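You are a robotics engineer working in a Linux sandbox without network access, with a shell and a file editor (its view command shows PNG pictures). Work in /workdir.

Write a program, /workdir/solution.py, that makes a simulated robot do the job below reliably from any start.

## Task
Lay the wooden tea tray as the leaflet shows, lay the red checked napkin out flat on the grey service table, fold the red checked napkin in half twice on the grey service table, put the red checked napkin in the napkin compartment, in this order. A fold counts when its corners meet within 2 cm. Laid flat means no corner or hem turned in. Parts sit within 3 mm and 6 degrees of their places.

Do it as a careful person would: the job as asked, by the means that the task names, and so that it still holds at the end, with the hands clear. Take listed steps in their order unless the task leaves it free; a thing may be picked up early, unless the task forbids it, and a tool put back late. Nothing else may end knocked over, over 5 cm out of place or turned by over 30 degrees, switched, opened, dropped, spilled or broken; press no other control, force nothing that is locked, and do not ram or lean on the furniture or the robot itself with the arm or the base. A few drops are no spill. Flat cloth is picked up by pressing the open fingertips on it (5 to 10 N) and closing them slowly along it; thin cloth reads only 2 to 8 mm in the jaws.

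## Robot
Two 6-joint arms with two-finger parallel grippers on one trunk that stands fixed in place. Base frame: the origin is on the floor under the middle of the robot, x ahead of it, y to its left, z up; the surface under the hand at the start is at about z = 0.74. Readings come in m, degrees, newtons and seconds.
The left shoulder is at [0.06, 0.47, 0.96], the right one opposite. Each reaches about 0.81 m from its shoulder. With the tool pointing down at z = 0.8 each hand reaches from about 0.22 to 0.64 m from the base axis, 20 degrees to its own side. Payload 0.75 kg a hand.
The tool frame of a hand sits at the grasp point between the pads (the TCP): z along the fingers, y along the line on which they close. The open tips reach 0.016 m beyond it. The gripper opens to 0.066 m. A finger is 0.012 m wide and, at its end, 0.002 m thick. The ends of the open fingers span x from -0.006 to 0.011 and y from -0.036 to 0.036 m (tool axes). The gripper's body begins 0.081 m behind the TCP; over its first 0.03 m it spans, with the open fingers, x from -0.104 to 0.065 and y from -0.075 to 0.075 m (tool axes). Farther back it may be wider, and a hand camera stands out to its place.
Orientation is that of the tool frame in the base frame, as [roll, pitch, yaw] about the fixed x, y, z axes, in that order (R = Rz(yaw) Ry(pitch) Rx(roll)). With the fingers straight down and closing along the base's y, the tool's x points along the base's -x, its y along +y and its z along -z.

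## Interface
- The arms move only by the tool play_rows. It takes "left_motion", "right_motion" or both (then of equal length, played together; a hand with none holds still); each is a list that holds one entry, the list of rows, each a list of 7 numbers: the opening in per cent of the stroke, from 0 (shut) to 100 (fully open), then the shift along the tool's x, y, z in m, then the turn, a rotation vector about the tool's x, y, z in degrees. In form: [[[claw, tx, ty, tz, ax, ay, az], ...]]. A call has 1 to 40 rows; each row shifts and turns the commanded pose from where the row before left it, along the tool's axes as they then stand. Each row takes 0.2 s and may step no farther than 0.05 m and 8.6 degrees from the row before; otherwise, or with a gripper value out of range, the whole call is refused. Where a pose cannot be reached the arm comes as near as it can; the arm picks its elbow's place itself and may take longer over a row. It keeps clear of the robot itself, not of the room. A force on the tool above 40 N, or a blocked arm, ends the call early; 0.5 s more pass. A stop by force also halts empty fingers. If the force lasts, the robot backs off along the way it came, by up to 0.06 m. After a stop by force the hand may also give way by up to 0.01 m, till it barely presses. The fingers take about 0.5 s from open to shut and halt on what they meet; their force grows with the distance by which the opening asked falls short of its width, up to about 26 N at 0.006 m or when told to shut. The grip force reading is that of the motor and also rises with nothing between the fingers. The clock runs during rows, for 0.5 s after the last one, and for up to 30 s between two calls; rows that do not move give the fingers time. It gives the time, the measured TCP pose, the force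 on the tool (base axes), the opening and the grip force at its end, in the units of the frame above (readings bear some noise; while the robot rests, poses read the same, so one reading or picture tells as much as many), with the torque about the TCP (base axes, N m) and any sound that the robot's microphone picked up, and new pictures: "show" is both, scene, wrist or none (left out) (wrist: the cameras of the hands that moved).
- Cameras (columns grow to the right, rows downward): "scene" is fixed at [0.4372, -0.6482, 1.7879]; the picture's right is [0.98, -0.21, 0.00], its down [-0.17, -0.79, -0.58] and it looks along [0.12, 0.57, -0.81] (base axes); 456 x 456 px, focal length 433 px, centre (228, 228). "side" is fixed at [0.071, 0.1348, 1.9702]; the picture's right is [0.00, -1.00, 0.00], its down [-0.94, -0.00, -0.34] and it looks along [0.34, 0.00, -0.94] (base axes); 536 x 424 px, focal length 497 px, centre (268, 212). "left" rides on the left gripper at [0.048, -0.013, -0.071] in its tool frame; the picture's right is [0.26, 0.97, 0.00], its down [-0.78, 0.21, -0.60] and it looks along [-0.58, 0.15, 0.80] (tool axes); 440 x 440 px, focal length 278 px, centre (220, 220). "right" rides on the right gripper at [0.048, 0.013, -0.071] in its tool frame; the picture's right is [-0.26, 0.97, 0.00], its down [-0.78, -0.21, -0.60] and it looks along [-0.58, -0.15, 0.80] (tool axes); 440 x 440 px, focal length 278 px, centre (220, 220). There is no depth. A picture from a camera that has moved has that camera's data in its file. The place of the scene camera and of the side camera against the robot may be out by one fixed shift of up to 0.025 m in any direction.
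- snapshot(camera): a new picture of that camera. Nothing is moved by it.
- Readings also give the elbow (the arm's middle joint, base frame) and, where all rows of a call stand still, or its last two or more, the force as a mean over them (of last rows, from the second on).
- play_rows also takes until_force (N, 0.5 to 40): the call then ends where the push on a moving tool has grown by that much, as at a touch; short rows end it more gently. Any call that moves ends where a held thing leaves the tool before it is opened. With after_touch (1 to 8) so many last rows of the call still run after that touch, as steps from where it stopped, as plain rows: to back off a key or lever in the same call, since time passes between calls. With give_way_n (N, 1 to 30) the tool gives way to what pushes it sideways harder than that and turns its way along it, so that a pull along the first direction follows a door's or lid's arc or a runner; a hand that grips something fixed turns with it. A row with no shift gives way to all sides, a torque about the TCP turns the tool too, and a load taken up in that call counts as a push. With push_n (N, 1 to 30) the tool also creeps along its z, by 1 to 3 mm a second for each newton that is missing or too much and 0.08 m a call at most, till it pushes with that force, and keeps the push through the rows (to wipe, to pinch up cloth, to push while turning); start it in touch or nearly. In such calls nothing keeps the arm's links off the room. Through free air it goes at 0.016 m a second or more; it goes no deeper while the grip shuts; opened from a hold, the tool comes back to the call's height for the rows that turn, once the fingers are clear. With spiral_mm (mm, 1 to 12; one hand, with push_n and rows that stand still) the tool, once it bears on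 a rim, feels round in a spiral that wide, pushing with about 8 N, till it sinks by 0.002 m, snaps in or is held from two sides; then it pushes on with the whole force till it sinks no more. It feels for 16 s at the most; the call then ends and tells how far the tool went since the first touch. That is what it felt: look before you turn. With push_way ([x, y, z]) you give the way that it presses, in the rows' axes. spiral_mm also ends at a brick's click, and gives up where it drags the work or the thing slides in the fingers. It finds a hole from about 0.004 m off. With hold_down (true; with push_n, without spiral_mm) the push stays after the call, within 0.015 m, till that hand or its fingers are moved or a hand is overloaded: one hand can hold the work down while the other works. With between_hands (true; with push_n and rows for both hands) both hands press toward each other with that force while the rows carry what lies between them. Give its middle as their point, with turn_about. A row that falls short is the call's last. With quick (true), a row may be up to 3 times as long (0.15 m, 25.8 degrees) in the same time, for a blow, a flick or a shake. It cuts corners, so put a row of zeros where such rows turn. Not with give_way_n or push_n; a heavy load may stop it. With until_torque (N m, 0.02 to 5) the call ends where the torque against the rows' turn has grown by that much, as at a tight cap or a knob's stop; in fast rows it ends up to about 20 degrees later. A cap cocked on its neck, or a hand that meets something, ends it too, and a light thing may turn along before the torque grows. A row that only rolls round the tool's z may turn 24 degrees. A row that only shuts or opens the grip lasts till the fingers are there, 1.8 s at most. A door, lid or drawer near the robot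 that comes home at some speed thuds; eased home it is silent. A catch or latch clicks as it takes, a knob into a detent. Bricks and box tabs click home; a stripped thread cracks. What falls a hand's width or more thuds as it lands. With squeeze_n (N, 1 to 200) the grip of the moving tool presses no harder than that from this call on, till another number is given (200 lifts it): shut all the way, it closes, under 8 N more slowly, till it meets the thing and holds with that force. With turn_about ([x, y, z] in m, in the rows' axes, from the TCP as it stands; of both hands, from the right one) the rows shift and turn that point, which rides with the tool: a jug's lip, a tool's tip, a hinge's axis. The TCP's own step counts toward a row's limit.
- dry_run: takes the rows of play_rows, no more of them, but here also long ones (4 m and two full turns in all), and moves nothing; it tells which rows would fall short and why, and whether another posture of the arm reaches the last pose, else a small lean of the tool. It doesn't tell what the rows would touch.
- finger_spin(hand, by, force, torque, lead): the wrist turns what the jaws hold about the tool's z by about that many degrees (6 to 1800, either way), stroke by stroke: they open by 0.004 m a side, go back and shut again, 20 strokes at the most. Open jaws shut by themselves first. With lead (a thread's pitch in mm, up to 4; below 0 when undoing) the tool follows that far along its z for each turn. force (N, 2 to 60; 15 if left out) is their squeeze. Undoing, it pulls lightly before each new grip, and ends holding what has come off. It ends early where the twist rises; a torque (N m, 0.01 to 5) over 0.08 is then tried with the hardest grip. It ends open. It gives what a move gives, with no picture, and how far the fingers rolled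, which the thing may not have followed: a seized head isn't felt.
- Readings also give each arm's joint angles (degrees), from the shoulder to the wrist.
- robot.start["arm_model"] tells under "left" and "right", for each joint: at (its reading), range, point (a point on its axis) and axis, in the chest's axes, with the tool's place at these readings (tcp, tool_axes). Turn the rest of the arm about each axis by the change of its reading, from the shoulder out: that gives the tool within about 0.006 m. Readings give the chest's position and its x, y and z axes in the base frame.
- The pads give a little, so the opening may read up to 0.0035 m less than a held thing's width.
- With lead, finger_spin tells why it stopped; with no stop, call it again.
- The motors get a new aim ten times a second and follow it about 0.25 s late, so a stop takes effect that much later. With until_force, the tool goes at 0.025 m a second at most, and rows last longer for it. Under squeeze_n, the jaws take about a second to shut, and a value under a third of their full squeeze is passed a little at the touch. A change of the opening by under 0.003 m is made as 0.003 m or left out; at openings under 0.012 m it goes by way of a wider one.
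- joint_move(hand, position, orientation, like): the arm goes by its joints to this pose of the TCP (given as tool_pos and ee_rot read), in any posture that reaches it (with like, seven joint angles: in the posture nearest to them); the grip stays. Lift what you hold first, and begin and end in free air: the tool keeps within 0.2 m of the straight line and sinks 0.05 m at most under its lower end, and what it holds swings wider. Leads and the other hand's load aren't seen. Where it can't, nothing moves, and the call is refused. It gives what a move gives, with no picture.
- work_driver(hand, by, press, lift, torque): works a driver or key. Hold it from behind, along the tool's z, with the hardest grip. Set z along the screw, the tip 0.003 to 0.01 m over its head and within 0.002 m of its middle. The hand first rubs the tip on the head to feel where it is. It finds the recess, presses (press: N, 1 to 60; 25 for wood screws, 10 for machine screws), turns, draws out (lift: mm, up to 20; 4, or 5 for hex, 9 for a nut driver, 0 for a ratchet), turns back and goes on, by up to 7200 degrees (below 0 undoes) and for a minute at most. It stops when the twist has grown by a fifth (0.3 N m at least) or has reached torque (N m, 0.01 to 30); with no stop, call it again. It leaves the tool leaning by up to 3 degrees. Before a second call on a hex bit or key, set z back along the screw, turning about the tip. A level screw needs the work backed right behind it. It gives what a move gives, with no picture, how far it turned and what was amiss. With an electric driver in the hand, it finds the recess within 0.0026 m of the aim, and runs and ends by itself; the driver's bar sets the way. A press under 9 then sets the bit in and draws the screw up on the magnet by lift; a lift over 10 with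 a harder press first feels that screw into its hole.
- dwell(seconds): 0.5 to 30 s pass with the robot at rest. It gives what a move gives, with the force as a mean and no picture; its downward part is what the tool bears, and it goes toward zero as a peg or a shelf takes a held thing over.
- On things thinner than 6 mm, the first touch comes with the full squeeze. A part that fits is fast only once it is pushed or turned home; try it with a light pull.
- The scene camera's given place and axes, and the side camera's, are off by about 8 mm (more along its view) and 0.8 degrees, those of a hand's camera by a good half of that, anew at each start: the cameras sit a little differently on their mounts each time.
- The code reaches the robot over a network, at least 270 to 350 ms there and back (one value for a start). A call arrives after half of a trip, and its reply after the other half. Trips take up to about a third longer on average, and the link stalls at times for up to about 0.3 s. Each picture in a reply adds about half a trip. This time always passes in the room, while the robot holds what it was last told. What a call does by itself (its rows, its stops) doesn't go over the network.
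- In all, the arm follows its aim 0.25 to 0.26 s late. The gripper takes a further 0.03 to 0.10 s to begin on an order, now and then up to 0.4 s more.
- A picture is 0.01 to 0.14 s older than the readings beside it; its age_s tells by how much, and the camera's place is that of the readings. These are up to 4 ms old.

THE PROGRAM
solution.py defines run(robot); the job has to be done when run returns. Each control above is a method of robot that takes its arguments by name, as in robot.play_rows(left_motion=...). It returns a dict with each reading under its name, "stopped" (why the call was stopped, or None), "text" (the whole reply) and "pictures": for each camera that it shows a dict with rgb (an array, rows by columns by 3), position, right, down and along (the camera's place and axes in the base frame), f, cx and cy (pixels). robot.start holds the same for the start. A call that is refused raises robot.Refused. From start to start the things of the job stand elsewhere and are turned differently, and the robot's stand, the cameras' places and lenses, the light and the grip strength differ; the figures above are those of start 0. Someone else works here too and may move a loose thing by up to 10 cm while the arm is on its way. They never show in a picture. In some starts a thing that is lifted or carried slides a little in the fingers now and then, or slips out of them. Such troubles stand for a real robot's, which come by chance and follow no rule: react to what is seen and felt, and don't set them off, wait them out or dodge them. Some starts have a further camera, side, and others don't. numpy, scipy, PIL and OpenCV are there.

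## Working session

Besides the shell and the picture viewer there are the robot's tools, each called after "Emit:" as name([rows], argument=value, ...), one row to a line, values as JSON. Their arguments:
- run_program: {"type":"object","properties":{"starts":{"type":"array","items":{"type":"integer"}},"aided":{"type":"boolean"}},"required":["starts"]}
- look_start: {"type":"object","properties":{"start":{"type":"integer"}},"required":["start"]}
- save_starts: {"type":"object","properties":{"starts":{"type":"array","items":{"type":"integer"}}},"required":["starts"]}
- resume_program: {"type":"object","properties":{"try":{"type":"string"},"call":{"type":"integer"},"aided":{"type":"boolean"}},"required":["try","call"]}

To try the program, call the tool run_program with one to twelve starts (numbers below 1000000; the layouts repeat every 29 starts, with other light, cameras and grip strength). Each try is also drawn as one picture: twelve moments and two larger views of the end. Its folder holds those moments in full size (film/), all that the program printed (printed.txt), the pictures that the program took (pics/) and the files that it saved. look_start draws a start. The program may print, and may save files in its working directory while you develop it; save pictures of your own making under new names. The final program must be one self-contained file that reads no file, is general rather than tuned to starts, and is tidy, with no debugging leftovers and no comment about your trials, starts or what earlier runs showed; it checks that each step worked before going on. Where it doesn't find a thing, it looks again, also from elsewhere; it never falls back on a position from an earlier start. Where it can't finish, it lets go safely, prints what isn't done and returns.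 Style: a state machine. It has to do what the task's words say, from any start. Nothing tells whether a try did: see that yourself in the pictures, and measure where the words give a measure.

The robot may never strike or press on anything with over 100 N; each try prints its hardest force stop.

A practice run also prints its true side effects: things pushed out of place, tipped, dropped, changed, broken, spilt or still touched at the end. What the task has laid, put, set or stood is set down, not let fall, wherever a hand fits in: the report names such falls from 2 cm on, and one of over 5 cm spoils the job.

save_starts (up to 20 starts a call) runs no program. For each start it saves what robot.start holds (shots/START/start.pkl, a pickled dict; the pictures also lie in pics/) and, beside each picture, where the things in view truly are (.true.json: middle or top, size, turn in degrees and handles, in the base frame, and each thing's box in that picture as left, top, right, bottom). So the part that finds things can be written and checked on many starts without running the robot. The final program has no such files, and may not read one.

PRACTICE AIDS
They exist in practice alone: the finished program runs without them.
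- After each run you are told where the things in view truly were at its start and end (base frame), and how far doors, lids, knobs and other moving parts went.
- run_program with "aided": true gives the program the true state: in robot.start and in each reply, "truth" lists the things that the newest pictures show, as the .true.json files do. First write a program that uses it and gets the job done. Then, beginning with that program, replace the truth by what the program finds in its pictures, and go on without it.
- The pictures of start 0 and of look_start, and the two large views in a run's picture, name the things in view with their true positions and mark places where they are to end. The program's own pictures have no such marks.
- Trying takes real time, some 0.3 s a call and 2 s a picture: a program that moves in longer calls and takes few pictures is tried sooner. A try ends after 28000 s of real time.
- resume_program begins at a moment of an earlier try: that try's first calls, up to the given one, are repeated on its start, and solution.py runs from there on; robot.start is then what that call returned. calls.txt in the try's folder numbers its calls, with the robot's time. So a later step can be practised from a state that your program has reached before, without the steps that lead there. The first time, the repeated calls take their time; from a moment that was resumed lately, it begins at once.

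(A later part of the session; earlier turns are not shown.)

```bash
cd /workdir/dev; cat src/f_napkin.py src/g_folding.py src/y_job.py
```

```text
# ---------------------------------------------------------------- seeing the napkin

NAPKIN_SIDE, STRIPE_WIDTH = 0.322, 0.008


def disc(radius):
    size = 2 * int(round(radius)) + 1
    return cv2.getStructuringElement(cv2.MORPH_ELLIPSE, (size, size))


def largest_patch(mask):
    labels, count = ndimage.label(mask)
    if count == 0:
        return mask.astype(bool)
    return labels == 1 + np.argmax(np.bincount(labels.ravel())[1:])


def red_and_pale(view, plan, clear):
    """Two maps over a plan, each 1 at its threshold: the napkin's red checks, and its pale stripes and hem."""
    smooth = np.log(cv2.GaussianBlur(view.rgb.astype(np.float32), (0, 0), 0.8) + 4)
    pixels = view.project(plan.points)
    colour = np.dstack([sample(smooth[..., k], pixels) for k in range(3)])
    r, g, b = np.moveaxis(colour, 2, 0)
    rough = ((r - g) - 1.5 * np.maximum(g - b, 0) > 0.3) & clear
    gap = plan.cell * ndimage.distance_transform_edt(~(rough | ((r - b > 0.35) & clear)))
    around = (gap > 0.015) & (gap < 0.05) & clear
    table = np.median(colour[around], 0) if around.any() else np.full(3, np.median(g))
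    r, g, b = np.moveaxis(colour - table, 2, 0)
    return ((r - g) - 2 * np.maximum(g - b, 0)) / 0.35, (r + (r - g) - 2 * np.maximum(g - b - 0.1, 0)) / 0.35


class Cloth:
    """The napkin's footprint on a level plane round a point, put together from one or more pictures."""

    def __init__(self, views, near, span=0.36, z=TABLE_Z + 0.001):
        self.plan = plan = Plan(near[:2] - span, near[:2] + span, 0.0015, z)
        weight, red, pale = 1e-6, 0.0, 0.0
        for view in views:
            sight, clear = plan.points - view.camera.p, plan.laid(view, view.clear) > 0.99
            share = clear * (-sight[..., 2] / np.sum(sight ** 2, -1) ** 1.5) ** 2
            maps = np.clip(red_and_pale(view, plan, clear), -1, 2)
            weight, red, pale = weight + share, red + share * maps[0], pale + share * maps[1]
        self.seen, self.red, self.pale = weight > 1e-3, red / weight, pale / weight
        checks = cv2.morphologyEx((self.red > 1).astype(np.uint8), cv2.MORPH_OPEN, disc(1))
        core = largest_patch(cv2.morphologyEx(checks, cv2.MORPH_CLOSE, disc(7)))
        border = (ndimage.distance_transform_edt(~core) < 0.02 / plan.cell) & (self.pale > 1)
        whole = cv2.morphologyEx((core | border).astype(np.uint8), cv2.MORPH_CLOSE, disc(2))
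        self.mask = ndimage.binary_fill_holes(largest_patch(cv2.morphologyEx(whole, cv2.MORPH_OPEN, disc(2))))
        self.area = self.mask.sum() * plan.cell ** 2
        if self.area < 0.001:
            raise Trouble("the napkin is not in sight")
        contour = max(cv2.findContours(self.mask.astype(np.uint8), cv2.RETR_EXTERNAL, cv2.CHAIN_APPROX_NONE)[0], key=len)
        self.rim = plan.at(contour[:, 0, ::-1])
        middle, _, angle = cv2.minAreaRect(self.rim[:, :2].astype(np.float32))
        self.centre, self.yaw = at_height(middle, TABLE_Z), wrap(angle, 90)
        self.size = np.ptp(self.rim @ spin(self.yaw), axis=0)[:2]
        self.corners = np.array([self.corner(self.yaw + diagonal) for diagonal in (45, 135, 225, 315)])
        self.hidden = ndimage.binary_dilation(~self.seen, iterations=3)[tuple(contour[:, 0, ::-1].T)]

    @property
    def pose(self):
        """The middle of its corners, and the turn of its sides."""
        sides = np.roll(self.corners, -1, 0) - self.corners
        askew = [wrap(bearing(side) - self.yaw, 90) for side in sides]
        return Pose(at_height(self.corners.mean(0), TABLE_Z), spin(self.yaw + np.median(askew)))

    @property
    def sides(self):
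        """The lengths of its left, near, right and far sides."""
        return np.linalg.norm(np.roll(self.corners, -1, 0) - self.corners, axis=1)

    def gap_to(self, point):
        return -cv2.pointPolygonTest(self.rim[:, :2].astype(np.float32), tuple(map(float, point[:2])), True)

    def corner(self, diagonal):
        """Where the two stretches of the rim meet that run up to its farthest point along a bearing."""
        tip = self.rim[np.argmax(self.rim @ heading(diagonal))]
        away = self.rim - tip
        distance, side = np.linalg.norm(away, axis=1), away @ heading(diagonal + 90)
        normals, offsets = [], []
        for sign in (1, -1):
            points = self.rim[(distance > 0.008) & (distance < 0.05) & (sign * side > 0), :2]
            if len(points) < 5:
                return tip
            normal = np.linalg.svd(points - points.mean(0), full_matrices=False)[2][1]
            normals.append(normal)
            offsets.append(normal @ points.mean(0))
        crossing = at_height(np.linalg.lstsq(np.array(normals), np.array(offsets), rcond=None)[0], tip[2])
        return crossing if norm(crossing - tip) < 0.01 else tip

    def edge(self, start, way, breadth=0.025):
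        """How far the cloth reaches from a point along a direction, and how wide a red strip runs along it there.

        The strip is the lower of two layers, showing beyond the pale hem of the upper one.
        """
        steps = np.arange(-0.08, 0.4, 0.0005)
        across = np.linspace(-breadth, breadth, 21)[:, None, None] * np.cross(UP, way)
        cells = self.plan.cells(start + steps[:, None] * way + across)[..., ::-1]
        inside = sample(self.mask.astype(np.float32), cells) > 0.5
        lines, last = np.arange(len(cells)), np.max(np.arange(len(steps)) * inside, 1)
        beyond = cells[lines, np.minimum(last + 10, len(steps) - 1)]
        lines = lines[(last > 50) & (sample(self.seen.astype(np.float32), beyond) > 0.99)]
        if len(lines) < 4:
            raise Trouble("an edge of the napkin is hidden")
        inward = np.median(sample(self.red, cells[lines[:, None], last[lines, None] - np.arange(6, 50)]), 0)
        hem = inward < 0.6 * np.maximum.accumulate(np.maximum(inward, 1.5))
        return float(np.median(steps[last[lines]])), 0.0005 * (6 + np.argmax(np.r_[hem, True]))


def stripe_beside(view, point, way, band, window=0.019):
    """How far left of a line the nearest pale stripe runs, over a stretch of that line, and how plain it is."""
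    step, half = 0.00025, 16
    offsets = np.arange(-window - 2 * half * step, window + (2 * half + 0.5) * step, step)
    pixels = view.project(at_height(point, TABLE_Z + 0.002) + offsets[:, None] * np.cross(UP, way)
                          + np.linspace(*band, 9)[:, None, None] * way)
    colour = np.log(view.rgb.astype(np.float32) + 4)
    pale, clear = sample(colour[..., 1] - colour[..., 0], pixels), sample(view.clear, pixels) > 0.99
    profile = np.where(clear.any(0), (pale * clear).sum(0) / np.maximum(clear.sum(0), 1), np.median(pale))
    score = np.convolve(profile, np.repeat([-1, 1, 1, -1], half) / (2 * half), "valid")
    return offsets[2 * half + np.argmax(score[:-1])], score.max()


# ---------------------------------------------------------------- hands on the table

def facing(forward, lean):
    """Tool axes with the camera behind, the fingers leaning forward, and the jaws closing across that."""
    return spin(forward) @ turn([0, -lean, 0]) @ DOWN


def toe(axes):
    """The point between the finger ends that meets the table first, in the tool frame."""
    return TIP - [0.005 * np.clip(axes[2, 0] / 0.1, -1, 1), 0, 0]


def standing_on(point, axes):
    return Pose(point - axes @ toe(axes), axes)


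# ---------------------------------------------------------------- the job as a state machine

HOME = {"left": Pose(np.array([0.33, 0.40, 1.08]), turn([0, 15, 0]) @ DOWN),
        "right": Pose(np.array([0.30, -0.33, 1.05]), turn([0, 12, 0]) @ DOWN)}
TRAY_VIEWS = {"right": [(0.28, 0, 60), (0.22, 20, 20), (0.22, 0, -25), (0.28, 0, -70)],
              "left": [(0.36, 35, -60), (0.42, 20, 0), (0.34, 35, 60), (0.30, 40, 125)]}
TRAY_SEARCH = ((0.45, -0.25), (0.45, -0.45), (0.45, -0.05))


def survey_tray(rig):
    """Finds the tray, and with it the true places of the hand cameras and the arms' joint offsets."""
    survey, mounts = Survey(rig), {hand: [] for hand in HANDS}

    def sight(hand, near, span):
        arm = rig[hand]
        mounts[hand].append(locate_camera(rig.views[hand].picture, arm.given_mount, FULL_OPENING))
        arm.mount = max(mounts[hand], key=lambda found: found[1])[0]
        view = arm.view(rig.views[hand].picture)
        fit = fit_tray(view, spot_tray(view, near, span))
        if fit.support > 0.8 and fit.seen > 0.3:
            survey.note(hand, view, fit, 0 if survey.marks else survey.new_mark(fit.pose))
            survey.calibrate()

    rig.follow({hand: [HOME[hand]] for hand in HANDS}, opening=FULL_OPENING, step=0.04, rest=1, show=True)
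    sight("right", at_height(TRAY_SEARCH[0], TABLE_Z), 0.25)
    for spot in TRAY_SEARCH:
        if not survey.marks:
            rig.travel("right", viewpoint(rig["right"], at_height(spot, TABLE_Z), 0.34), rest=1, show=True)
            sight("right", at_height(spot, TABLE_Z), 0.25)
    if not survey.marks:
        raise Trouble("the tray is not in sight")
    for hand, views in TRAY_VIEWS.items():
        for distance, lean, roll in views:
            pose = viewpoint(rig[hand], survey.marks[0]([0.05, 0, 0.01]), distance, lean, roll)
            if pose:
                rig.travel(hand, pose, rest=1, show=True)
                sight(hand, survey.marks[0].p, 0.08)
        rig.go(hand, rig[hand].pose.raised(0.04), PARKED[hand], step=0.04)
    if min(sum(seen[0] == hand for seen in survey.sightings) for hand in HANDS) < 2:
        raise Trouble("too few clear pictures of the tray")
    return survey


class Job:
    """Each state is a method that does one step, checks it, and names the state that follows."""

    def __init__(self, robot):
        self.rig = Rig(robot)
        self.waiter = None
        self.corrections = Counter()

    @property
    def part(self):
        return next((part for part in (POT, INFUSER, FILLED_POT, LID, CUP) if part not in self.waiter.laid), None)

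    def find_tray(self):
        self.waiter = Waiter(survey_tray(self.rig))
        self.rig.robot.note(cal={h:(self.rig[h].offsets,self.rig[h].shift,self.rig[h].mount.p,self.rig[h].mount.R) for h in HANDS},tray=(self.waiter.room.tray.p,self.waiter.room.tray.R))  # DEV
        return "find_parts"

    def find_parts(self):
        self.rig.robot.tag='survey parts'  # DEV
        missing = self.waiter.search(part for part in PARTS if part not in self.waiter.laid)
        if self.part in missing:
            raise Trouble(f"the {self.part.name} is not in sight")
        return "next_part"

    def next_part(self):
        if self.part is None:
            return "finish"
        if self.part is FILLED_POT:
            parts = self.waiter.room.parts
            parts[FILLED_POT] = parts.pop(POT, None) or parts[FILLED_POT]
            parts.pop(INFUSER, None)
            return "check_part"
        if self.part not in self.waiter.room.parts:
            return "find_parts"
        near_right = norm(level(self.waiter.room.parts[self.part].p - SHOULDERS["right"])) < 0.64
        return "place_part" if near_right else "hand_over"

    def hand_over(self):
        self.rig.park("right")
        self.waiter.hand_over(self.part)
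        return "place_part"

    def place_part(self):
        self.rig.park("left")
        self.waiter.move("right", self.part, self.waiter.place_of(self.part), precise=True)
        return "check_part"

    def check_part(self):
        part = self.part
        miss = self.waiter.miss_of(part)
        if miss > (1.0 if part in (INFUSER, LID) else 0.5 + 0.04 * self.corrections[part]):
            self.corrections[part] += 1
            if self.corrections[part] <= 8:
                return "nudge_pot" if part is FILLED_POT or (part is POT and miss < 3.5) else "place_part"
            print(f"The {part.name} is not quite in its place.")
        self.waiter.laid.append(part)
        return "next_part"

    def nudge_pot(self):
        self.waiter.nudge_pot(self.part)
        return "check_part"

    def finish(self):
        for hand in HANDS:
            self.rig.park(hand)
        tray=self.waiter.survey.calibrate(); self.rig.robot.note(cal2={h:(self.rig[h].offsets,self.rig[h].shift,self.rig[h].mount.p,self.rig[h].mount.R) for h in HANDS},tray2=(tray.p,tray.R)); print('recal',len(self.waiter.survey.sightings),len(self.waiter.survey.marks))  # DEV
        return "done"

    def let_go(self):
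        """Opens both hands where they are and lifts them clear."""
        for hand in HANDS:
            arm = self.rig[hand]
            if arm.pose.p[2] < TRAVEL_HEIGHT:
                self.rig.grip([hand], min(max(arm.claw, arm.opening + 0.016), FULL_OPENING), 2)
                self.rig.go(hand, Pose(at_height(arm.pose.p, TRAVEL_HEIGHT), arm.pose.R), step=0.015)


AFTER_TROUBLE = {"hand_over": "find_parts", "place_part": "find_parts", "nudge_pot": "check_part"}


def run(robot):
    job, state, troubles = Job(robot), "find_tray", Counter()
    while state != "done":
        print('STATE',state,'t %.0f'%robot.last['time'],'n',robot.n)  # DEV
        try:
            state = getattr(job, state)()
        except (Trouble, robot.Refused) as trouble:
            print(f"{state}: {trouble}")
            job.let_go()
            troubles[state] += 1
            if troubles[state] > 5:
                print(f"Not done: the job stops at the step {state}.")
                state = "done" if state == "finish" else "finish"
            else:
                state = AFTER_TROUBLE.get(state, state)
```

```bash
cd /workdir/dev; cat src/e_tray.py src/i_handling.py
```

```text
# ---------------------------------------------------------------- the tray, and calibration on it

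TRAY_HALF, TRAY_HEIGHT, TRAY_FLOOR, MAT_TOP = (0.176, 0.123), 0.026, 0.006, 0.008
LARGE_MAT, SMALL_MAT = np.array([0.103, -0.036, MAT_TOP]), np.array([0.103, 0.074, MAT_TOP])
MAT_RADII = (0.046, 0.031)
COMPARTMENT, COMPARTMENT_HALF = np.array([-0.069, 0.0, TRAY_FLOOR]), (0.1, 0.116)


class Plan:
    """A grid on a level plane onto which pictures are laid flat; rows run along x, columns along y."""

    def __init__(self, low, high, cell, z=TABLE_Z):
        self.low, self.cell = at_height(low, z), cell
        counts = np.round((np.array(high[:2]) - low[:2]) / cell).astype(int)
        self.points = self.at(np.moveaxis(np.indices(counts), 0, -1))

    def at(self, cells):
        cells = np.asarray(cells, float)
        return self.low + self.cell * np.concatenate([cells, 0 * cells[..., :1]], -1)

    def cells(self, points):
        return (np.asarray(points) - self.low)[..., :2] / self.cell

    def laid(self, view, image):
        return sample(image, view.project(self.points)).astype(np.float32)


def tray_outline(pose, view):
    eye = pose.inverse()(view.camera.p)
    outline = (ring(MAT_RADII[0], MAT_TOP, -1, GREEN, LARGE_MAT) + ring(MAT_RADII[1], MAT_TOP, -1, GREEN, SMALL_MAT, 40))
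    for axis in (0, 1):
        for side in (1, -1):
            out, half_side = side * np.eye(3)[axis], TRAY_HALF[1 - axis] * np.eye(3)[1 - axis]
            middle = out * TRAY_HALF[axis] + UP * (0.0 if eye @ out > TRAY_HALF[axis] else TRAY_HEIGHT)
            outline += segment(middle - half_side, middle + half_side, out, -1, WARM, 30)
    return outline


def spot_tray(view, near, span, yaws=range(-180, 180, 5)):
    """The tray's rough pose in one picture: two green discs on a wooden oblong."""
    plan = Plan(near[:2] - span - 0.22, near[:2] + span + 0.22, 0.005, TABLE_Z + MAT_TOP)
    green = plan.laid(view, np.clip(view.channels[GREEN] / 0.3, -1, 1) * view.clear)
    local = Plan(np.array([-0.22, -0.22]), np.array([0.225, 0.225]), plan.cell).points * [1, 1, 0]
    best = (-np.inf, None)
    for yaw in yaws:
        points = local @ spin(yaw)
        on_mat = sum(np.linalg.norm((points - mat)[..., :2], axis=-1) < radius
                     for mat, radius in zip((LARGE_MAT, SMALL_MAT), MAT_RADII))
        beyond = np.max(np.abs(points[..., :2]) - TRAY_HALF, -1)
        pattern = 5.0 * on_mat - 1.0 * (beyond < 0) + 1.0 * (np.abs(beyond - 0.0125) < 0.0125)
        match = cv2.matchTemplate(green, pattern.astype(np.float32), cv2.TM_CCORR)
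        cell = np.unravel_index(np.argmax(match), match.shape)
        if match[cell] > best[0]:
            best = match[cell], Pose(at_height(plan.at(cell) + 0.22, TABLE_Z), spin(yaw))
    return best[1]


def fit_tray(view, start, reaches=(16, 12, 8, 6, 4, 3, 2)):
    return fit_outline(view, lambda pose: tray_outline(pose, view), start, [0.015] * 3 + [4] * 3, reaches)


class Survey:
    """Sightings of things at rest, and the calibration of the arms that explains them all. Mark 0 is the tray."""

    def __init__(self, rig):
        self.rig, self.marks, self.sightings = rig, [], []

    def new_mark(self, pose):
        self.marks.append(upright(Pose(at_height(pose.p, TABLE_Z), pose.R)))
        return len(self.marks) - 1

    def note(self, hand, view, fit, mark):
        self.sightings.append((hand, joints_of(hand, self.rig[hand].reading), view, fit, mark))

    def calibrate(self):
        """Finds the joint offsets of the arms and the places of the marks; gives the tray's pose."""
        rig, spread = self.rig, np.array([1.0, 1.0, 1.0, 3.0, 2.0, 2.0, 0.006, 0.006, 0.006])
        usual = np.array([[0.3, 0.1, 0.8], [0.5, 0.15, 0.8], [0.3, 0.45, 0.8], [0.5, 0.4, 0.8]])
        usual = [(hand, point, joints_of(hand, Pose(point, DOWN)))
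                 for hand, side in zip(HANDS, (1, -1)) for point in usual * [1, side, 1]]

        def applied(x):
            for hand, values in zip(HANDS, x[:18].reshape(2, 9) * spread):
                rig[hand].offsets, rig[hand].shift = values[:6], values[6:]
            marks = [mark.shifted(level(0.01 * move)) for mark, move in zip(self.marks, x[19:].reshape(-1, 2))]
            return [Pose(marks[0].p, spin(x[18]) @ marks[0].R)] + marks[1:]

        def misses(x):
            marks, found = applied(x), [x[:18], 0.1 * x[18:]]
            for hand, joints, view, fit, mark in self.sightings:
                view.camera = rig[hand].pose_at(joints) @ rig[hand].mount
                miss = np.sum((view.project(marks[mark](fit.points)) - fit.edges) * fit.normal, 1)
                found.append(miss * (5 if mark else 10) / np.sqrt(len(miss)))
            return np.concatenate(found + [(rig[hand].pose_at(joints).p - point) / 0.006 for hand, point, joints in usual])

        known = [np.r_[rig[hand].offsets, rig[hand].shift] / spread for hand in HANDS]
        self.marks = applied(least_squares(misses, np.concatenate(known + [np.zeros(1 + 2 * len(self.marks))]), max_nfev=6).x)
        return self.marks[0]


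def aimed_at(arm, target, distance, lean, roll):
    """The tool pose that shows a point above the fingers in the hand's picture."""
    axes = hand_axes(arm.hand, target, lean, roll)
    pose = Pose(target - axes @ arm.mount(distance * unit(np.array([0.0, -0.27, 1.0]))), axes)
    return pose.raised(max(TABLE_Z + 0.135 - pose.p[2], 0.0))


def viewpoint(arm, target, distance, lean=0, roll=0):
    """The same, leaning as much more as the arm's reach demands; None if that doesn't help."""
    poses = (aimed_at(arm, target, distance, tried, roll) for tried in range(lean, 70, 3))
    return next((pose for pose in poses if within_reach(arm.hand, pose)), None)


# ---------------------------------------------------------------- planning grips and ways

HAND_BALLS = np.array([[0, y, -0.095, 0.024] for y in (-0.052, -0.026, 0, 0.026, 0.052)]
                      + [[-0.045, 0, -0.105, 0.025], [-0.078, 0, -0.1, 0.03], [0.048, 0, -0.078, 0.022],
                         [0, 0, -0.135, 0.035], [0, 0, -0.17, 0.03], [0, 0, -0.2, 0.035]])
FINGER_BALLS = np.array([[0.003, 0.003, 0.008, 0.008], [0, 0.008, -0.012, 0.014], [-0.002, 0.013, -0.04, 0.022]])
PLATFORM_FRONT, PLATFORM_TOP = 0.178, 0.83
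CARRY_HEIGHT = 0.025


def hand_balls(pose, opening):
    """Centres and radii of balls that cover a hand."""
    finger = FINGER_BALLS + [0, opening / 2, 0, 0]
    balls = np.concatenate([HAND_BALLS, finger, finger * [1, -1, 1, 1]])
    return pose(balls[:, :3]), balls[:, 3]


def part_balls(part, pose):
    """Centres and radii of balls that reach as low and as wide as a part."""
    along, radii = np.array(part.bulk).T
    return pose(np.stack([along, 0 * along, radii], 1)), radii


@dataclass
class Room:
    """What the hands have to keep clear of: the tray, and the parts that stand about."""
    tray: Pose
    parts: dict

    def without(self, *parts):
        return Room(self.tray, {part: pose for part, pose in self.parts.items() if part not in parts})

    def rise(self, centres, radii, margin=0.012, extra=0.0):
        """How far balls have to be lifted to clear these, the robot's platform and the leaflet behind the tray."""
        local, reach = self.tray.inverse()(centres), radii + margin
        tops = [(centres[:, 0] - radii < PLATFORM_FRONT + margin / 2) * PLATFORM_TOP,
                (np.max(np.abs(local[:, :2]) - TRAY_HALF, 1) < reach) * (TABLE_Z + TRAY_HEIGHT),
                (centres[:, 1] < 0.12) * (TABLE_Z + 2.3 * (local[:, 0] + 0.65 * radii - TRAY_HALF[0] - 0.005))]
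        for part, pose in self.parts.items():
            for centre, radius in zip(*part_balls(part, pose)):
                tops.append((np.linalg.norm((centres - centre)[:, :2], axis=1) < reach + radius) * (pose.p[2] + part.height))
        tops = np.max(tops, 0)
        return float(np.max((tops + reach + extra - centres[:, 2]) * (tops > TABLE_Z), initial=0.0))


def awkwardness(hand, pose, opening, room):
    """A cost for having the hand at a pose; infinite where it can't be there."""
    if not within_reach(hand, pose):
        return np.inf
    joints, (centres, radii) = joints_of(hand, pose), hand_balls(pose, opening)
    outward = np.max(np.abs(centres[:, 1]) + radii) - max(0.6, abs(pose.p[1]) + 0.03)
    return (abs(joints[5]) / 90 + abs(joints[3]) / 30 + max(45 - joints[2], 0) / 10 + 100 * max(outward, 0)
            + 400 * room.rise(centres, radii, 0.008))


def best_viewpoint(arm, room, target, distance, roll=0):
    """A tool pose, near the given roll, from which the hand's camera looks down steeply on a point."""
    def cost(option):
        pose = aimed_at(arm, target, distance, *option)
        slant = np.degrees(np.arccos(unit((pose @ arm.mount).p - target)[2]))
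        return (max(slant - 24, 0) / 5 + abs(option[0]) / 50 + abs(option[1] - roll) / 40
                + awkwardness(arm.hand, pose, FULL_OPENING, room))

    return aimed_at(arm, target, distance, *min(product(range(-20, 65, 5), range(-150, 151, 30)), key=cost))


def grip_pose(part, foot, forward, lean, side):
    """The tool's pose on a part. The pot is held by its wall, with one finger reaching down through its mouth."""
    axes = facing(forward, lean)
    if not part.grip_aside:
        return Pose(foot + part.grip_height * UP - axes @ TIP, axes)
    axes = turn(side * WALL_GRIP_TILT * heading(forward)) @ axes
    mouth = foot + part.rings[0][1] * UP + side * part.grip_aside * heading(forward + 90)
    return Pose(mouth - axes @ (TIP - [0.001, 0, part.rings[0][1] - part.grip_height]), axes)


def plan_grip(hand, part, source, goal, room, keep_turn):
    """The tool's poses for taking a part at one pose and setting it down, upright, at another."""
    def costs(foot, lean, side, forwards, lift):
        poses = [grip_pose(part, foot, forward, lean, side) for forward in forwards]
        return poses, np.array([awkwardness(hand, pose, part.opening, room) if within_reach(hand, pose.raised(lift))
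                                else np.inf for pose in poses])

    best, forwards = (np.inf, None, None), np.arange(-180, 180, 10)
    handle = bearing(source.R[:, 0])
    for lean, side in product(sorted(range(-20, 46, 5), key=abs), (1, -1) if part.grip_aside else (1,)):
        if abs(lean) / 6 > best[0]:
            break
        takes, taking = costs(source.p, lean, side, forwards, 0.055)
        puts, putting = costs(goal.p, lean, side, forwards + keep_turn * (bearing(goal.R[:, 0]) - handle), 0.06)
        if part.grip_aside:
            taking += np.maximum(np.abs(wrap(forwards - handle, 180)) - 48, 0)
        last = np.arange(len(forwards)) if keep_turn else np.full(len(forwards), np.argmin(putting))
        total = abs(lean) / 6 + taking + putting[last]
        first = np.argmin(total)
        if total[first] < best[0]:
            best = total[first], takes[first], puts[last[first]]
    return best


def low_route(hand, part, held, start, end, room):
    """Poses that carry a part upright from start to end, round the other things and no higher than need be."""
    turning = wrap(bearing(end.R[:, 1]) - bearing(start.R[:, 1]))
    natural = joints_of(hand, end)[[0, 5]] - joints_of(hand, start)[[0, 5]]
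    turning += 360 * np.round((natural[0] - natural[1] - turning) / 360)
    first, last, shares = (start @ held).p, (end @ held).p, np.linspace(0, 1, 25)
    across, best = unit(np.cross(UP, last - first)), (np.inf, None)
    for early, late in product((0, 0.06, -0.06, 0.12, -0.12, 0.2, -0.2), repeat=2):
        bow = 3 * shares * (1 - shares) * (early * (1 - shares) + late * shares)
        feet = at_height(first, TABLE_Z) + shares[:, None] * level(last - first) + bow[:, None] * across
        poses = [start.turned(spin(share * turning), first).shifted(foot - first) for share, foot in zip(shares, feet)]
        rises = [max(CARRY_HEIGHT, room.rise(*hand_balls(pose, part.width)),
                     room.rise(*part_balls(part, pose @ held), extra=part.sag)) for pose in poses]
        gaps = np.linalg.norm(feet[:, None] - feet, axis=-1)
        rises = np.max(ndimage.maximum_filter1d(rises, 3) - 0.9 * gaps, 1)
        route = [pose.raised(rise) for pose, rise in zip(poses, rises)]
        cost = np.trace(gaps, 1) + 8 * rises.max() + 4 * rises.mean()
        if cost < best[0]:
            cost += 0.2 * sum(not within_reach(hand, pose) for pose in route)
            cost += 10 * max(np.abs(feet[1:-1, 1]).max() - 0.55, 0)
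            best = min(best, (cost, route), key=lambda option: option[0])
    return thinned(best[1])


def thinned(route):
    """Leaves out the poses of a route that lie on the straight way between their neighbours."""
    kept = [route[0]]
    for pose, following in zip(route[1:], route[2:]):
        aside = norm(np.cross(pose.p - kept[-1].p, unit(following.p - kept[-1].p)))
        if aside > 0.0015 or norm(turn_vector(following.R @ kept[-1].R.T)) > 20:
            kept.append(pose)
    return kept + route[-1:]
```

```bash
cd /workdir/dev; cat harness.py build.py mk.py lib.py o.sh p.sh; cat xn.py | head -80; cat mock.py
```

```text
"""Development only: records every reply of the robot."""
import pickle, time, sys, traceback, numpy as np, cv2
class Rec:
    def __init__(s,robot):
        s._r=robot; s.truth={}; s.fresh={}; s.start=robot.start; s.Refused=robot.Refused; s.log=[]; s.tag='start'; s.n=0; s.last=robot.start
        s._add('start',{},robot.start,0)
    def _add(s,name,kw,r,dt):
        e={k:v for k,v in r.items() if k!='pictures'}
        e['pictures']={c:dict({k:v for k,v in p.items() if k!='rgb'},png=cv2.imencode('.png',p['rgb'],[cv2.IMWRITE_PNG_COMPRESSION,1])[1]) for c,p in r.get('pictures',{}).items()}
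        e.update(call=name,kw=kw,tag=s.tag,real=dt,n=s.n)
        if name=='snapshot':
            for k,v in s.last.items():
                if k not in e: e[k]=v
        else: s.last={k:v for k,v in r.items() if k not in('pictures','truth')}
        if 'truth' in r: s.truth={**s.truth,**{t['name']:t for t in r['truth']}}; s.fresh={t['name']:t for t in r['truth']}
        s.log.append(e)
    def note(s,**kw): s.log[-1].setdefault('notes',{}).update(kw)
    def __getattr__(s,name):
        f=getattr(s._r,name)
        def g(**kw):
            t=time.time(); r=f(**kw); s.n+=1; s._add(name,kw,r,time.time()-t); return r
        return g
    def save(s): pickle.dump(s.log,open('log.pkl','wb'))
def wrap(fn):
    def run(robot):
        r=Rec(robot); out=sys.stdout; f=open('out.txt','w'); sys.stdout=f; t=time.time()
        try: fn(r)
        except Exception: traceback.print_exc(file=f); traceback.print_exc(file=out)
        finally:
            sys.stdout=out; f.close(); r.save()
            L=open('out.txt').read().strip().split('\n'); print(L[-1][:200],'| real %.0f'%(time.time()-t))
    return run
"""build.py [dev [extra.py]] : joins src/*.py into ../solution.py"""
import glob,sys,re
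s=''.join(open(f).read() for f in sorted(glob.glob('/workdir/dev/src/*.py')))
if len(sys.argv)>1:
    if len(sys.argv)>2: s+='\n\n'+open(sys.argv[2]).read()
    s+="\n\nimport sys; sys.path.insert(0,'/workdir/dev')\nfrom harness import wrap as hwrap\nnp.set_printoptions(precision=3,suppress=True,linewidth=200)\nrun=hwrap(run)\n"
else: s=''.join(l for l in s.splitlines(True) if '# DEV' not in l)
open('/workdir/solution.py','w').write(s); print(len(s.splitlines()),'lines')
"""mk.py exp.py : solution.py = a dev stub that runs an experiment file"""
import sys
open('/workdir/solution.py','w').write("import sys; sys.path.insert(0,'/workdir/dev')\nfrom lib import *\n"+open(sys.argv[1]).read()+"\nfrom harness import wrap as hwrap\nrun=hwrap(run)\n")
import glob as _g
for _f in sorted(_g.glob('/workdir/dev/src/*.py')): exec(compile(open(_f).read(),_f,'exec'))
r=$1; shift; for d in $(ls -d /workdir/runs/${r}_start* | sort -t t -k3 -n); do echo "== ${d##*start}"; grep -v -e Traceback -e '^  File' -e '^    ' "$@" $d/out.txt | sed 's/ z [-0-9,]* top/ top/; s/ open [0-9.]*//; s/  */ /g; s/ t[0-9]*$//' | cut -c1-150; done
sh /workdir/dev/o.sh "$@" -e '  F1 geo' | sed 's/ top [0-9]*//; s/0-3 //; s/ 1-2 / | /; s/ 2-3 / | /; s/ w *$//' | awk '/^F1 done/{sub(/ w .*/,"")} {print}'
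"""napkin experiments: lift and lay twice, then hang from the middle"""
from oldlib import *
import os,sys,glob,pickle,re
np.set_printoptions(precision=3,suppress=True,linewidth=200)
MOCK=os.getcwd()=='/tmp/mock'
def start_no():
    m=re.search(r'start(\d+)',os.getcwd()); return int(m.group(1)) if m else int(sys.argv[1])
SPH=np.array([[0,y,-.095,.024] for y in(-.052,-.026,0,.026,.052)]+[[-.045,0,-.105,.025],[-.078,0,-.1,.03],[.048,0,-.078,.022],[0,0,-.135,.035],[0,0,-.17,.03],[0,0,-.2,.035],[0,.025,-.055,.022],[0,-.025,-.055,.022],[0,0,-.02,.02]])
def balls(h,P):
    j=joints_of(h,P); el=SHOULDERS[h]+UPPER_ARM*(spin(j[0])@turn([0,-j[1],0]))[:,0]; w=P([0,0,-.2])
    return np.r_[P(SPH[:,:3]),w+np.linspace(.15,1,7)[:,None]*(el-w)],np.r_[SPH[:,3],[.035]*7]
def clearance(K):
    (a,ra),(b,rb)=balls('left',K['left']),balls('right',K['right']); return (np.linalg.norm(a[:,None]-b,axis=2)-ra[:,None]-rb).min()
def plat(P):
    c,r=hand_balls(P,0.0); d=np.hypot(np.maximum(c[:,0]-PLATFORM_FRONT,0),np.maximum(c[:,2]-PLATFORM_TOP,0)); return (d-r).min()
def fine(h,P): return within_reach(h,P) and joints_of(h,P)[2]>33 and joints_of(h,P)[4]>22 and plat(P)>.010
def tilted(h,point,R):
    ax=np.cross(unit(level(point-SHOULDERS[h])),UP)
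    for t in sorted(range(-60,61),key=abs):
        Q=turn(ax*t)@R; P=Pose(point-Q@TIP,Q)
        if within_reach(h,P): return P
    print('  NO TILT',h,point); return Pose(point-R@TIP,R)
def mm(v): return ','.join(str(int(round(x*1000))) for x in v)
class X:
    def __init__(s,robot): s.r=robot; s.rig=Rig(robot)
    def calib(s):
        for f in sorted(glob.glob(f'/workdir/runs/*_start{start_no()}/log.pkl'))[::-1]:
            try: n=[e['notes'] for e in pickle.load(open(f,'rb')) if isinstance(e,dict) and 'cal' in e.get('notes',{})][-1]
            except Exception: continue
            for h in HANDS: a=s.rig[h]; a.offsets,a.shift,p,R=n['cal'][h]; a.mount=Pose(p,R)
            s.tray=Pose(*n['tray']); s.r.note(cal=n['cal'],tray=n['tray']); break
        else: raise Trouble('no calibration')
        s.edge=s.tray.p[0]-.208
    def N(s): return s.r.truth['red checked napkin']
    def C(s): return np.array(s.N()['own_corners'])
    def say(s,tag,u=None,cam='scene'):
        s.r.tag=tag
        if cam: s.r.snapshot(camera=cam)
        C=s.C(); d=np.linalg.norm(C[:,None]-C,axis=2); R=spin(90-u if u is not None else 0); P=C@R.T
        print('%-9s 0-3 %-7s 1-2 %-7s'%(tag,mm((P[0]-P[3])[:2]),mm((P[1]-P[2])[:2])),*(['2-3 %-7s max %d'%(mm((P[2]-P[3])[:2]),round(d.max()*1000))] if d[0,1]<.2 else []),'z',mm(C[:,2]-.74),'top',round(s.N()['top_z']*1000-740),'open',s.N()['lies_open'],'w',*[round(s.rig[h].opening*1e4) for h in HANDS],'t%.0f'%s.r.last['time'])
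    def run(s,K,tag,**kw):
        s.r.tag=tag; st=s.rig.follow({h:[k[h] for k in K] for h in K[0]},**kw); c=min(map(clearance,K)) if len(K[0])>1 else 1
        t=[l for l in s.r.log[-1]['text'].split('\n') if 'short by' in l]
        if st or c<.011 or t: print('  !',tag,round(c*1000),(st or '')[:80],[x[:10]+x[55:120] for x in t])
    def see(s,tag,c,sep=.36,z=.25):
        s.run([Span(np.array([*c,0]),90,sep,(0,0)).poses(z)],tag,opening=FULL_OPENING,rest=1,show=True,step=.04); V=list(s.rig.views.values())
        return None if MOCK else Cloth(V,np.array([*c,0]))
    def edges(s,span,w):
        if MOCK: return {h:(span.end(h)+.01*span.outward(h),.016) for h in HANDS}
        return look_at_edges(s.rig,span,w)
    def grab(s,span,w,push=6):
        rig=s.rig; G={h:span.upright(h) for h in HANDS}
        pressed=press_down(rig,G,w,push); land={h:rig[h].pose(toe(G[h].R))-span.end(h) for h in HANDS}; gather(rig,HANDS,pressed); R=spin(90-span.bearing)
        new=span.through(*[rig[h].pose(toe(G[h].R)) for h in HANDS])
        s.run([new.poses(.03)],s.r.tag,opening=0,step=.008,rest=1)
        print('  grab land',*[mm(R@land[h]) for h in HANDS],'shut',*[mm((R@(new.end(h)-span.end(h)))[:2]) for h in HANDS],'w',*[round(rig[h].opening*1e4) for h in HANDS],'len',round(new.length*1000))
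        if min(rig[h].opening for h in HANDS)<.0007: raise Trouble('no pinch')
        return new
    def rolled(s,span,h,z,want):
        P=span.upright(h,z); ax=heading(span.bearing)
        for r in sorted(range(-60,61),key=lambda r:abs(r-want)):
            Q=P.turned(turn(r*ax),span.end(h,z))
            if within_reach(h,Q): return Q
        print('  NOREACH',h,span.centre,z); return P
    def lay(s,end,way,prof,roll=0,tag='lay'):
        sg=np.sign(np.cross(heading(end.bearing),-UP)@-way)
        K=[{h:s.rolled(replace(end,centre=end.centre-d*way),h,z,sg*roll*min(1,i)) for h in HANDS} for i,(d,z) in enumerate(prof)]
        s.run([{h:K[0][h].raised(.012) for h in HANDS},K[0]],tag,step=.025,rest=1)
        if tag.endswith('!'): s.say('hang',end.bearing)
        s.run(K[1:],tag,step=.02,rest=1); return K[-1]
    def relift(s,end,way,back=.10):
        s.run([replace(end,centre=end.centre-f*back*way).poses(z) for f,z in((.3,.08),(1,.175))],'relift',step=.03)
    def release(s,P,way):
        s.rig.grip(P,.022,1); s.run([{h:P[h].shifted(a*way+u*UP) for h in P} for a,u in((.012,.006),(.03,.025),(.02,.13))],s.r.tag,step=.015)
    def fold1(s,shift,prof,x=.455,y=.06):
        s.see('start',(.42,.05)); C=s.C()[[1,2,0,3]]
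        span=Span(None,0,0,(8,8)).through(C[2:].mean(0),C[:2].mean(0)); span.length-=.03; span.centre=span.centre-shift*heading(span.bearing-90)
        s.r.tag='pinch'; E=s.edges(span,.045); span=s.grab(span.through(*[E[h][0]-.012*span.outward(h) for h in HANDS]),.045)
        end=replace(span,centre=np.array([x,y,0]),bearing=90,leans=(10,20)); way=heading(0)
        s.run([replace(span,leans=(12,18)).poses(.17)],'F1 up',step=.025)
"""Smoke test: perfect arms, start pictures only."""
import sys, runpy, os, copy
from common import *
from scipy.spatial.transform import Rotation as Rot
import lib as B
class Refused(Exception): pass
class Mock:
    Refused=Refused
    def __init__(s,k):
        k%=29; s.start=load(k); s.start["truth"]=list(truth(k).values()); s.s=dict(s.start); s.n=0
        s.dir={h:np.zeros(6) for h in('left','right')}
    def reply(s,cams):
        r={k:v for k,v in s.s.items() if k!='arm_model'}; r['pictures']={c:s.start['pictures'][c] for c in cams}; r['text']='time'; s.n+=1
        assert s.n<3000
        return r
    def play_rows(s,left_motion=None,right_motion=None,show='none',**kw):
        import json; json.dumps([left_motion,right_motion,kw]); moved=[]
        if left_motion and right_motion: assert len(left_motion[0])==len(right_motion[0])
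        for h,m in(('left',left_motion),('right',right_motion)):
            if not m: continue
            moved.append(h); assert 1<=len(m[0])<=40,len(m[0])
            p=np.array(s.s[h+'_tool_pos']); R=Rot.from_euler('xyz',s.s[h+'_ee_rot'],degrees=True)
            j=B.joints_of(h,B.Pose(p,R.as_matrix())); c=B.pose_of(h,j+B.joint_lag(j,s.dir[h]))
            for r in m[0]:
                assert 0<=r[0]<=100 and np.linalg.norm(r[1:4])<=0.05 and np.linalg.norm(r[4:])<=8.6,r
                c=c@B.Pose(np.array(r[1:4]),B.turn(r[4:])); cj=B.joints_of(h,c); k=cj
                for _ in range(3): lo,hi=cj-B.joint_lag(k,np.ones(6)),cj-B.joint_lag(k,-np.ones(6)); k=np.clip(j,lo,hi)
                j=k; s.dir[h]=1-2*(j-lo)/(hi-lo)
            P=B.pose_of(h,j); p,R=P.p,Rot.from_matrix(P.R)
            s.s[h+'_tool_pos']=list(p); s.s[h+'_ee_rot']=list(R.as_euler('xyz',degrees=True)); s.s[h+'_grip_width']=max(r[0]*0.00066,0.002)
        s.s['time']+=0.2*len(m[0] if m else left_motion[0])+0.8
        return s.reply({'none':[],'wrist':moved,'both':moved+['scene'],'scene':['scene']}[show])
    def snapshot(s,camera): return s.reply([camera])
    def dwell(s,seconds): return s.reply([])
    def joint_move(s,hand,position,orientation,like=None):
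        s.s[hand+'_tool_pos']=list(position); s.s[hand+'_ee_rot']=list(orientation); return s.reply([])
os.makedirs('/tmp/mock',exist_ok=True); os.chdir('/tmp/mock')
m=Mock(int(sys.argv[1]) if len(sys.argv)>1 else 0); runpy.run_path('/workdir/solution.py')['run'](m); print('calls',m.n,'time',m.s['time'])
```

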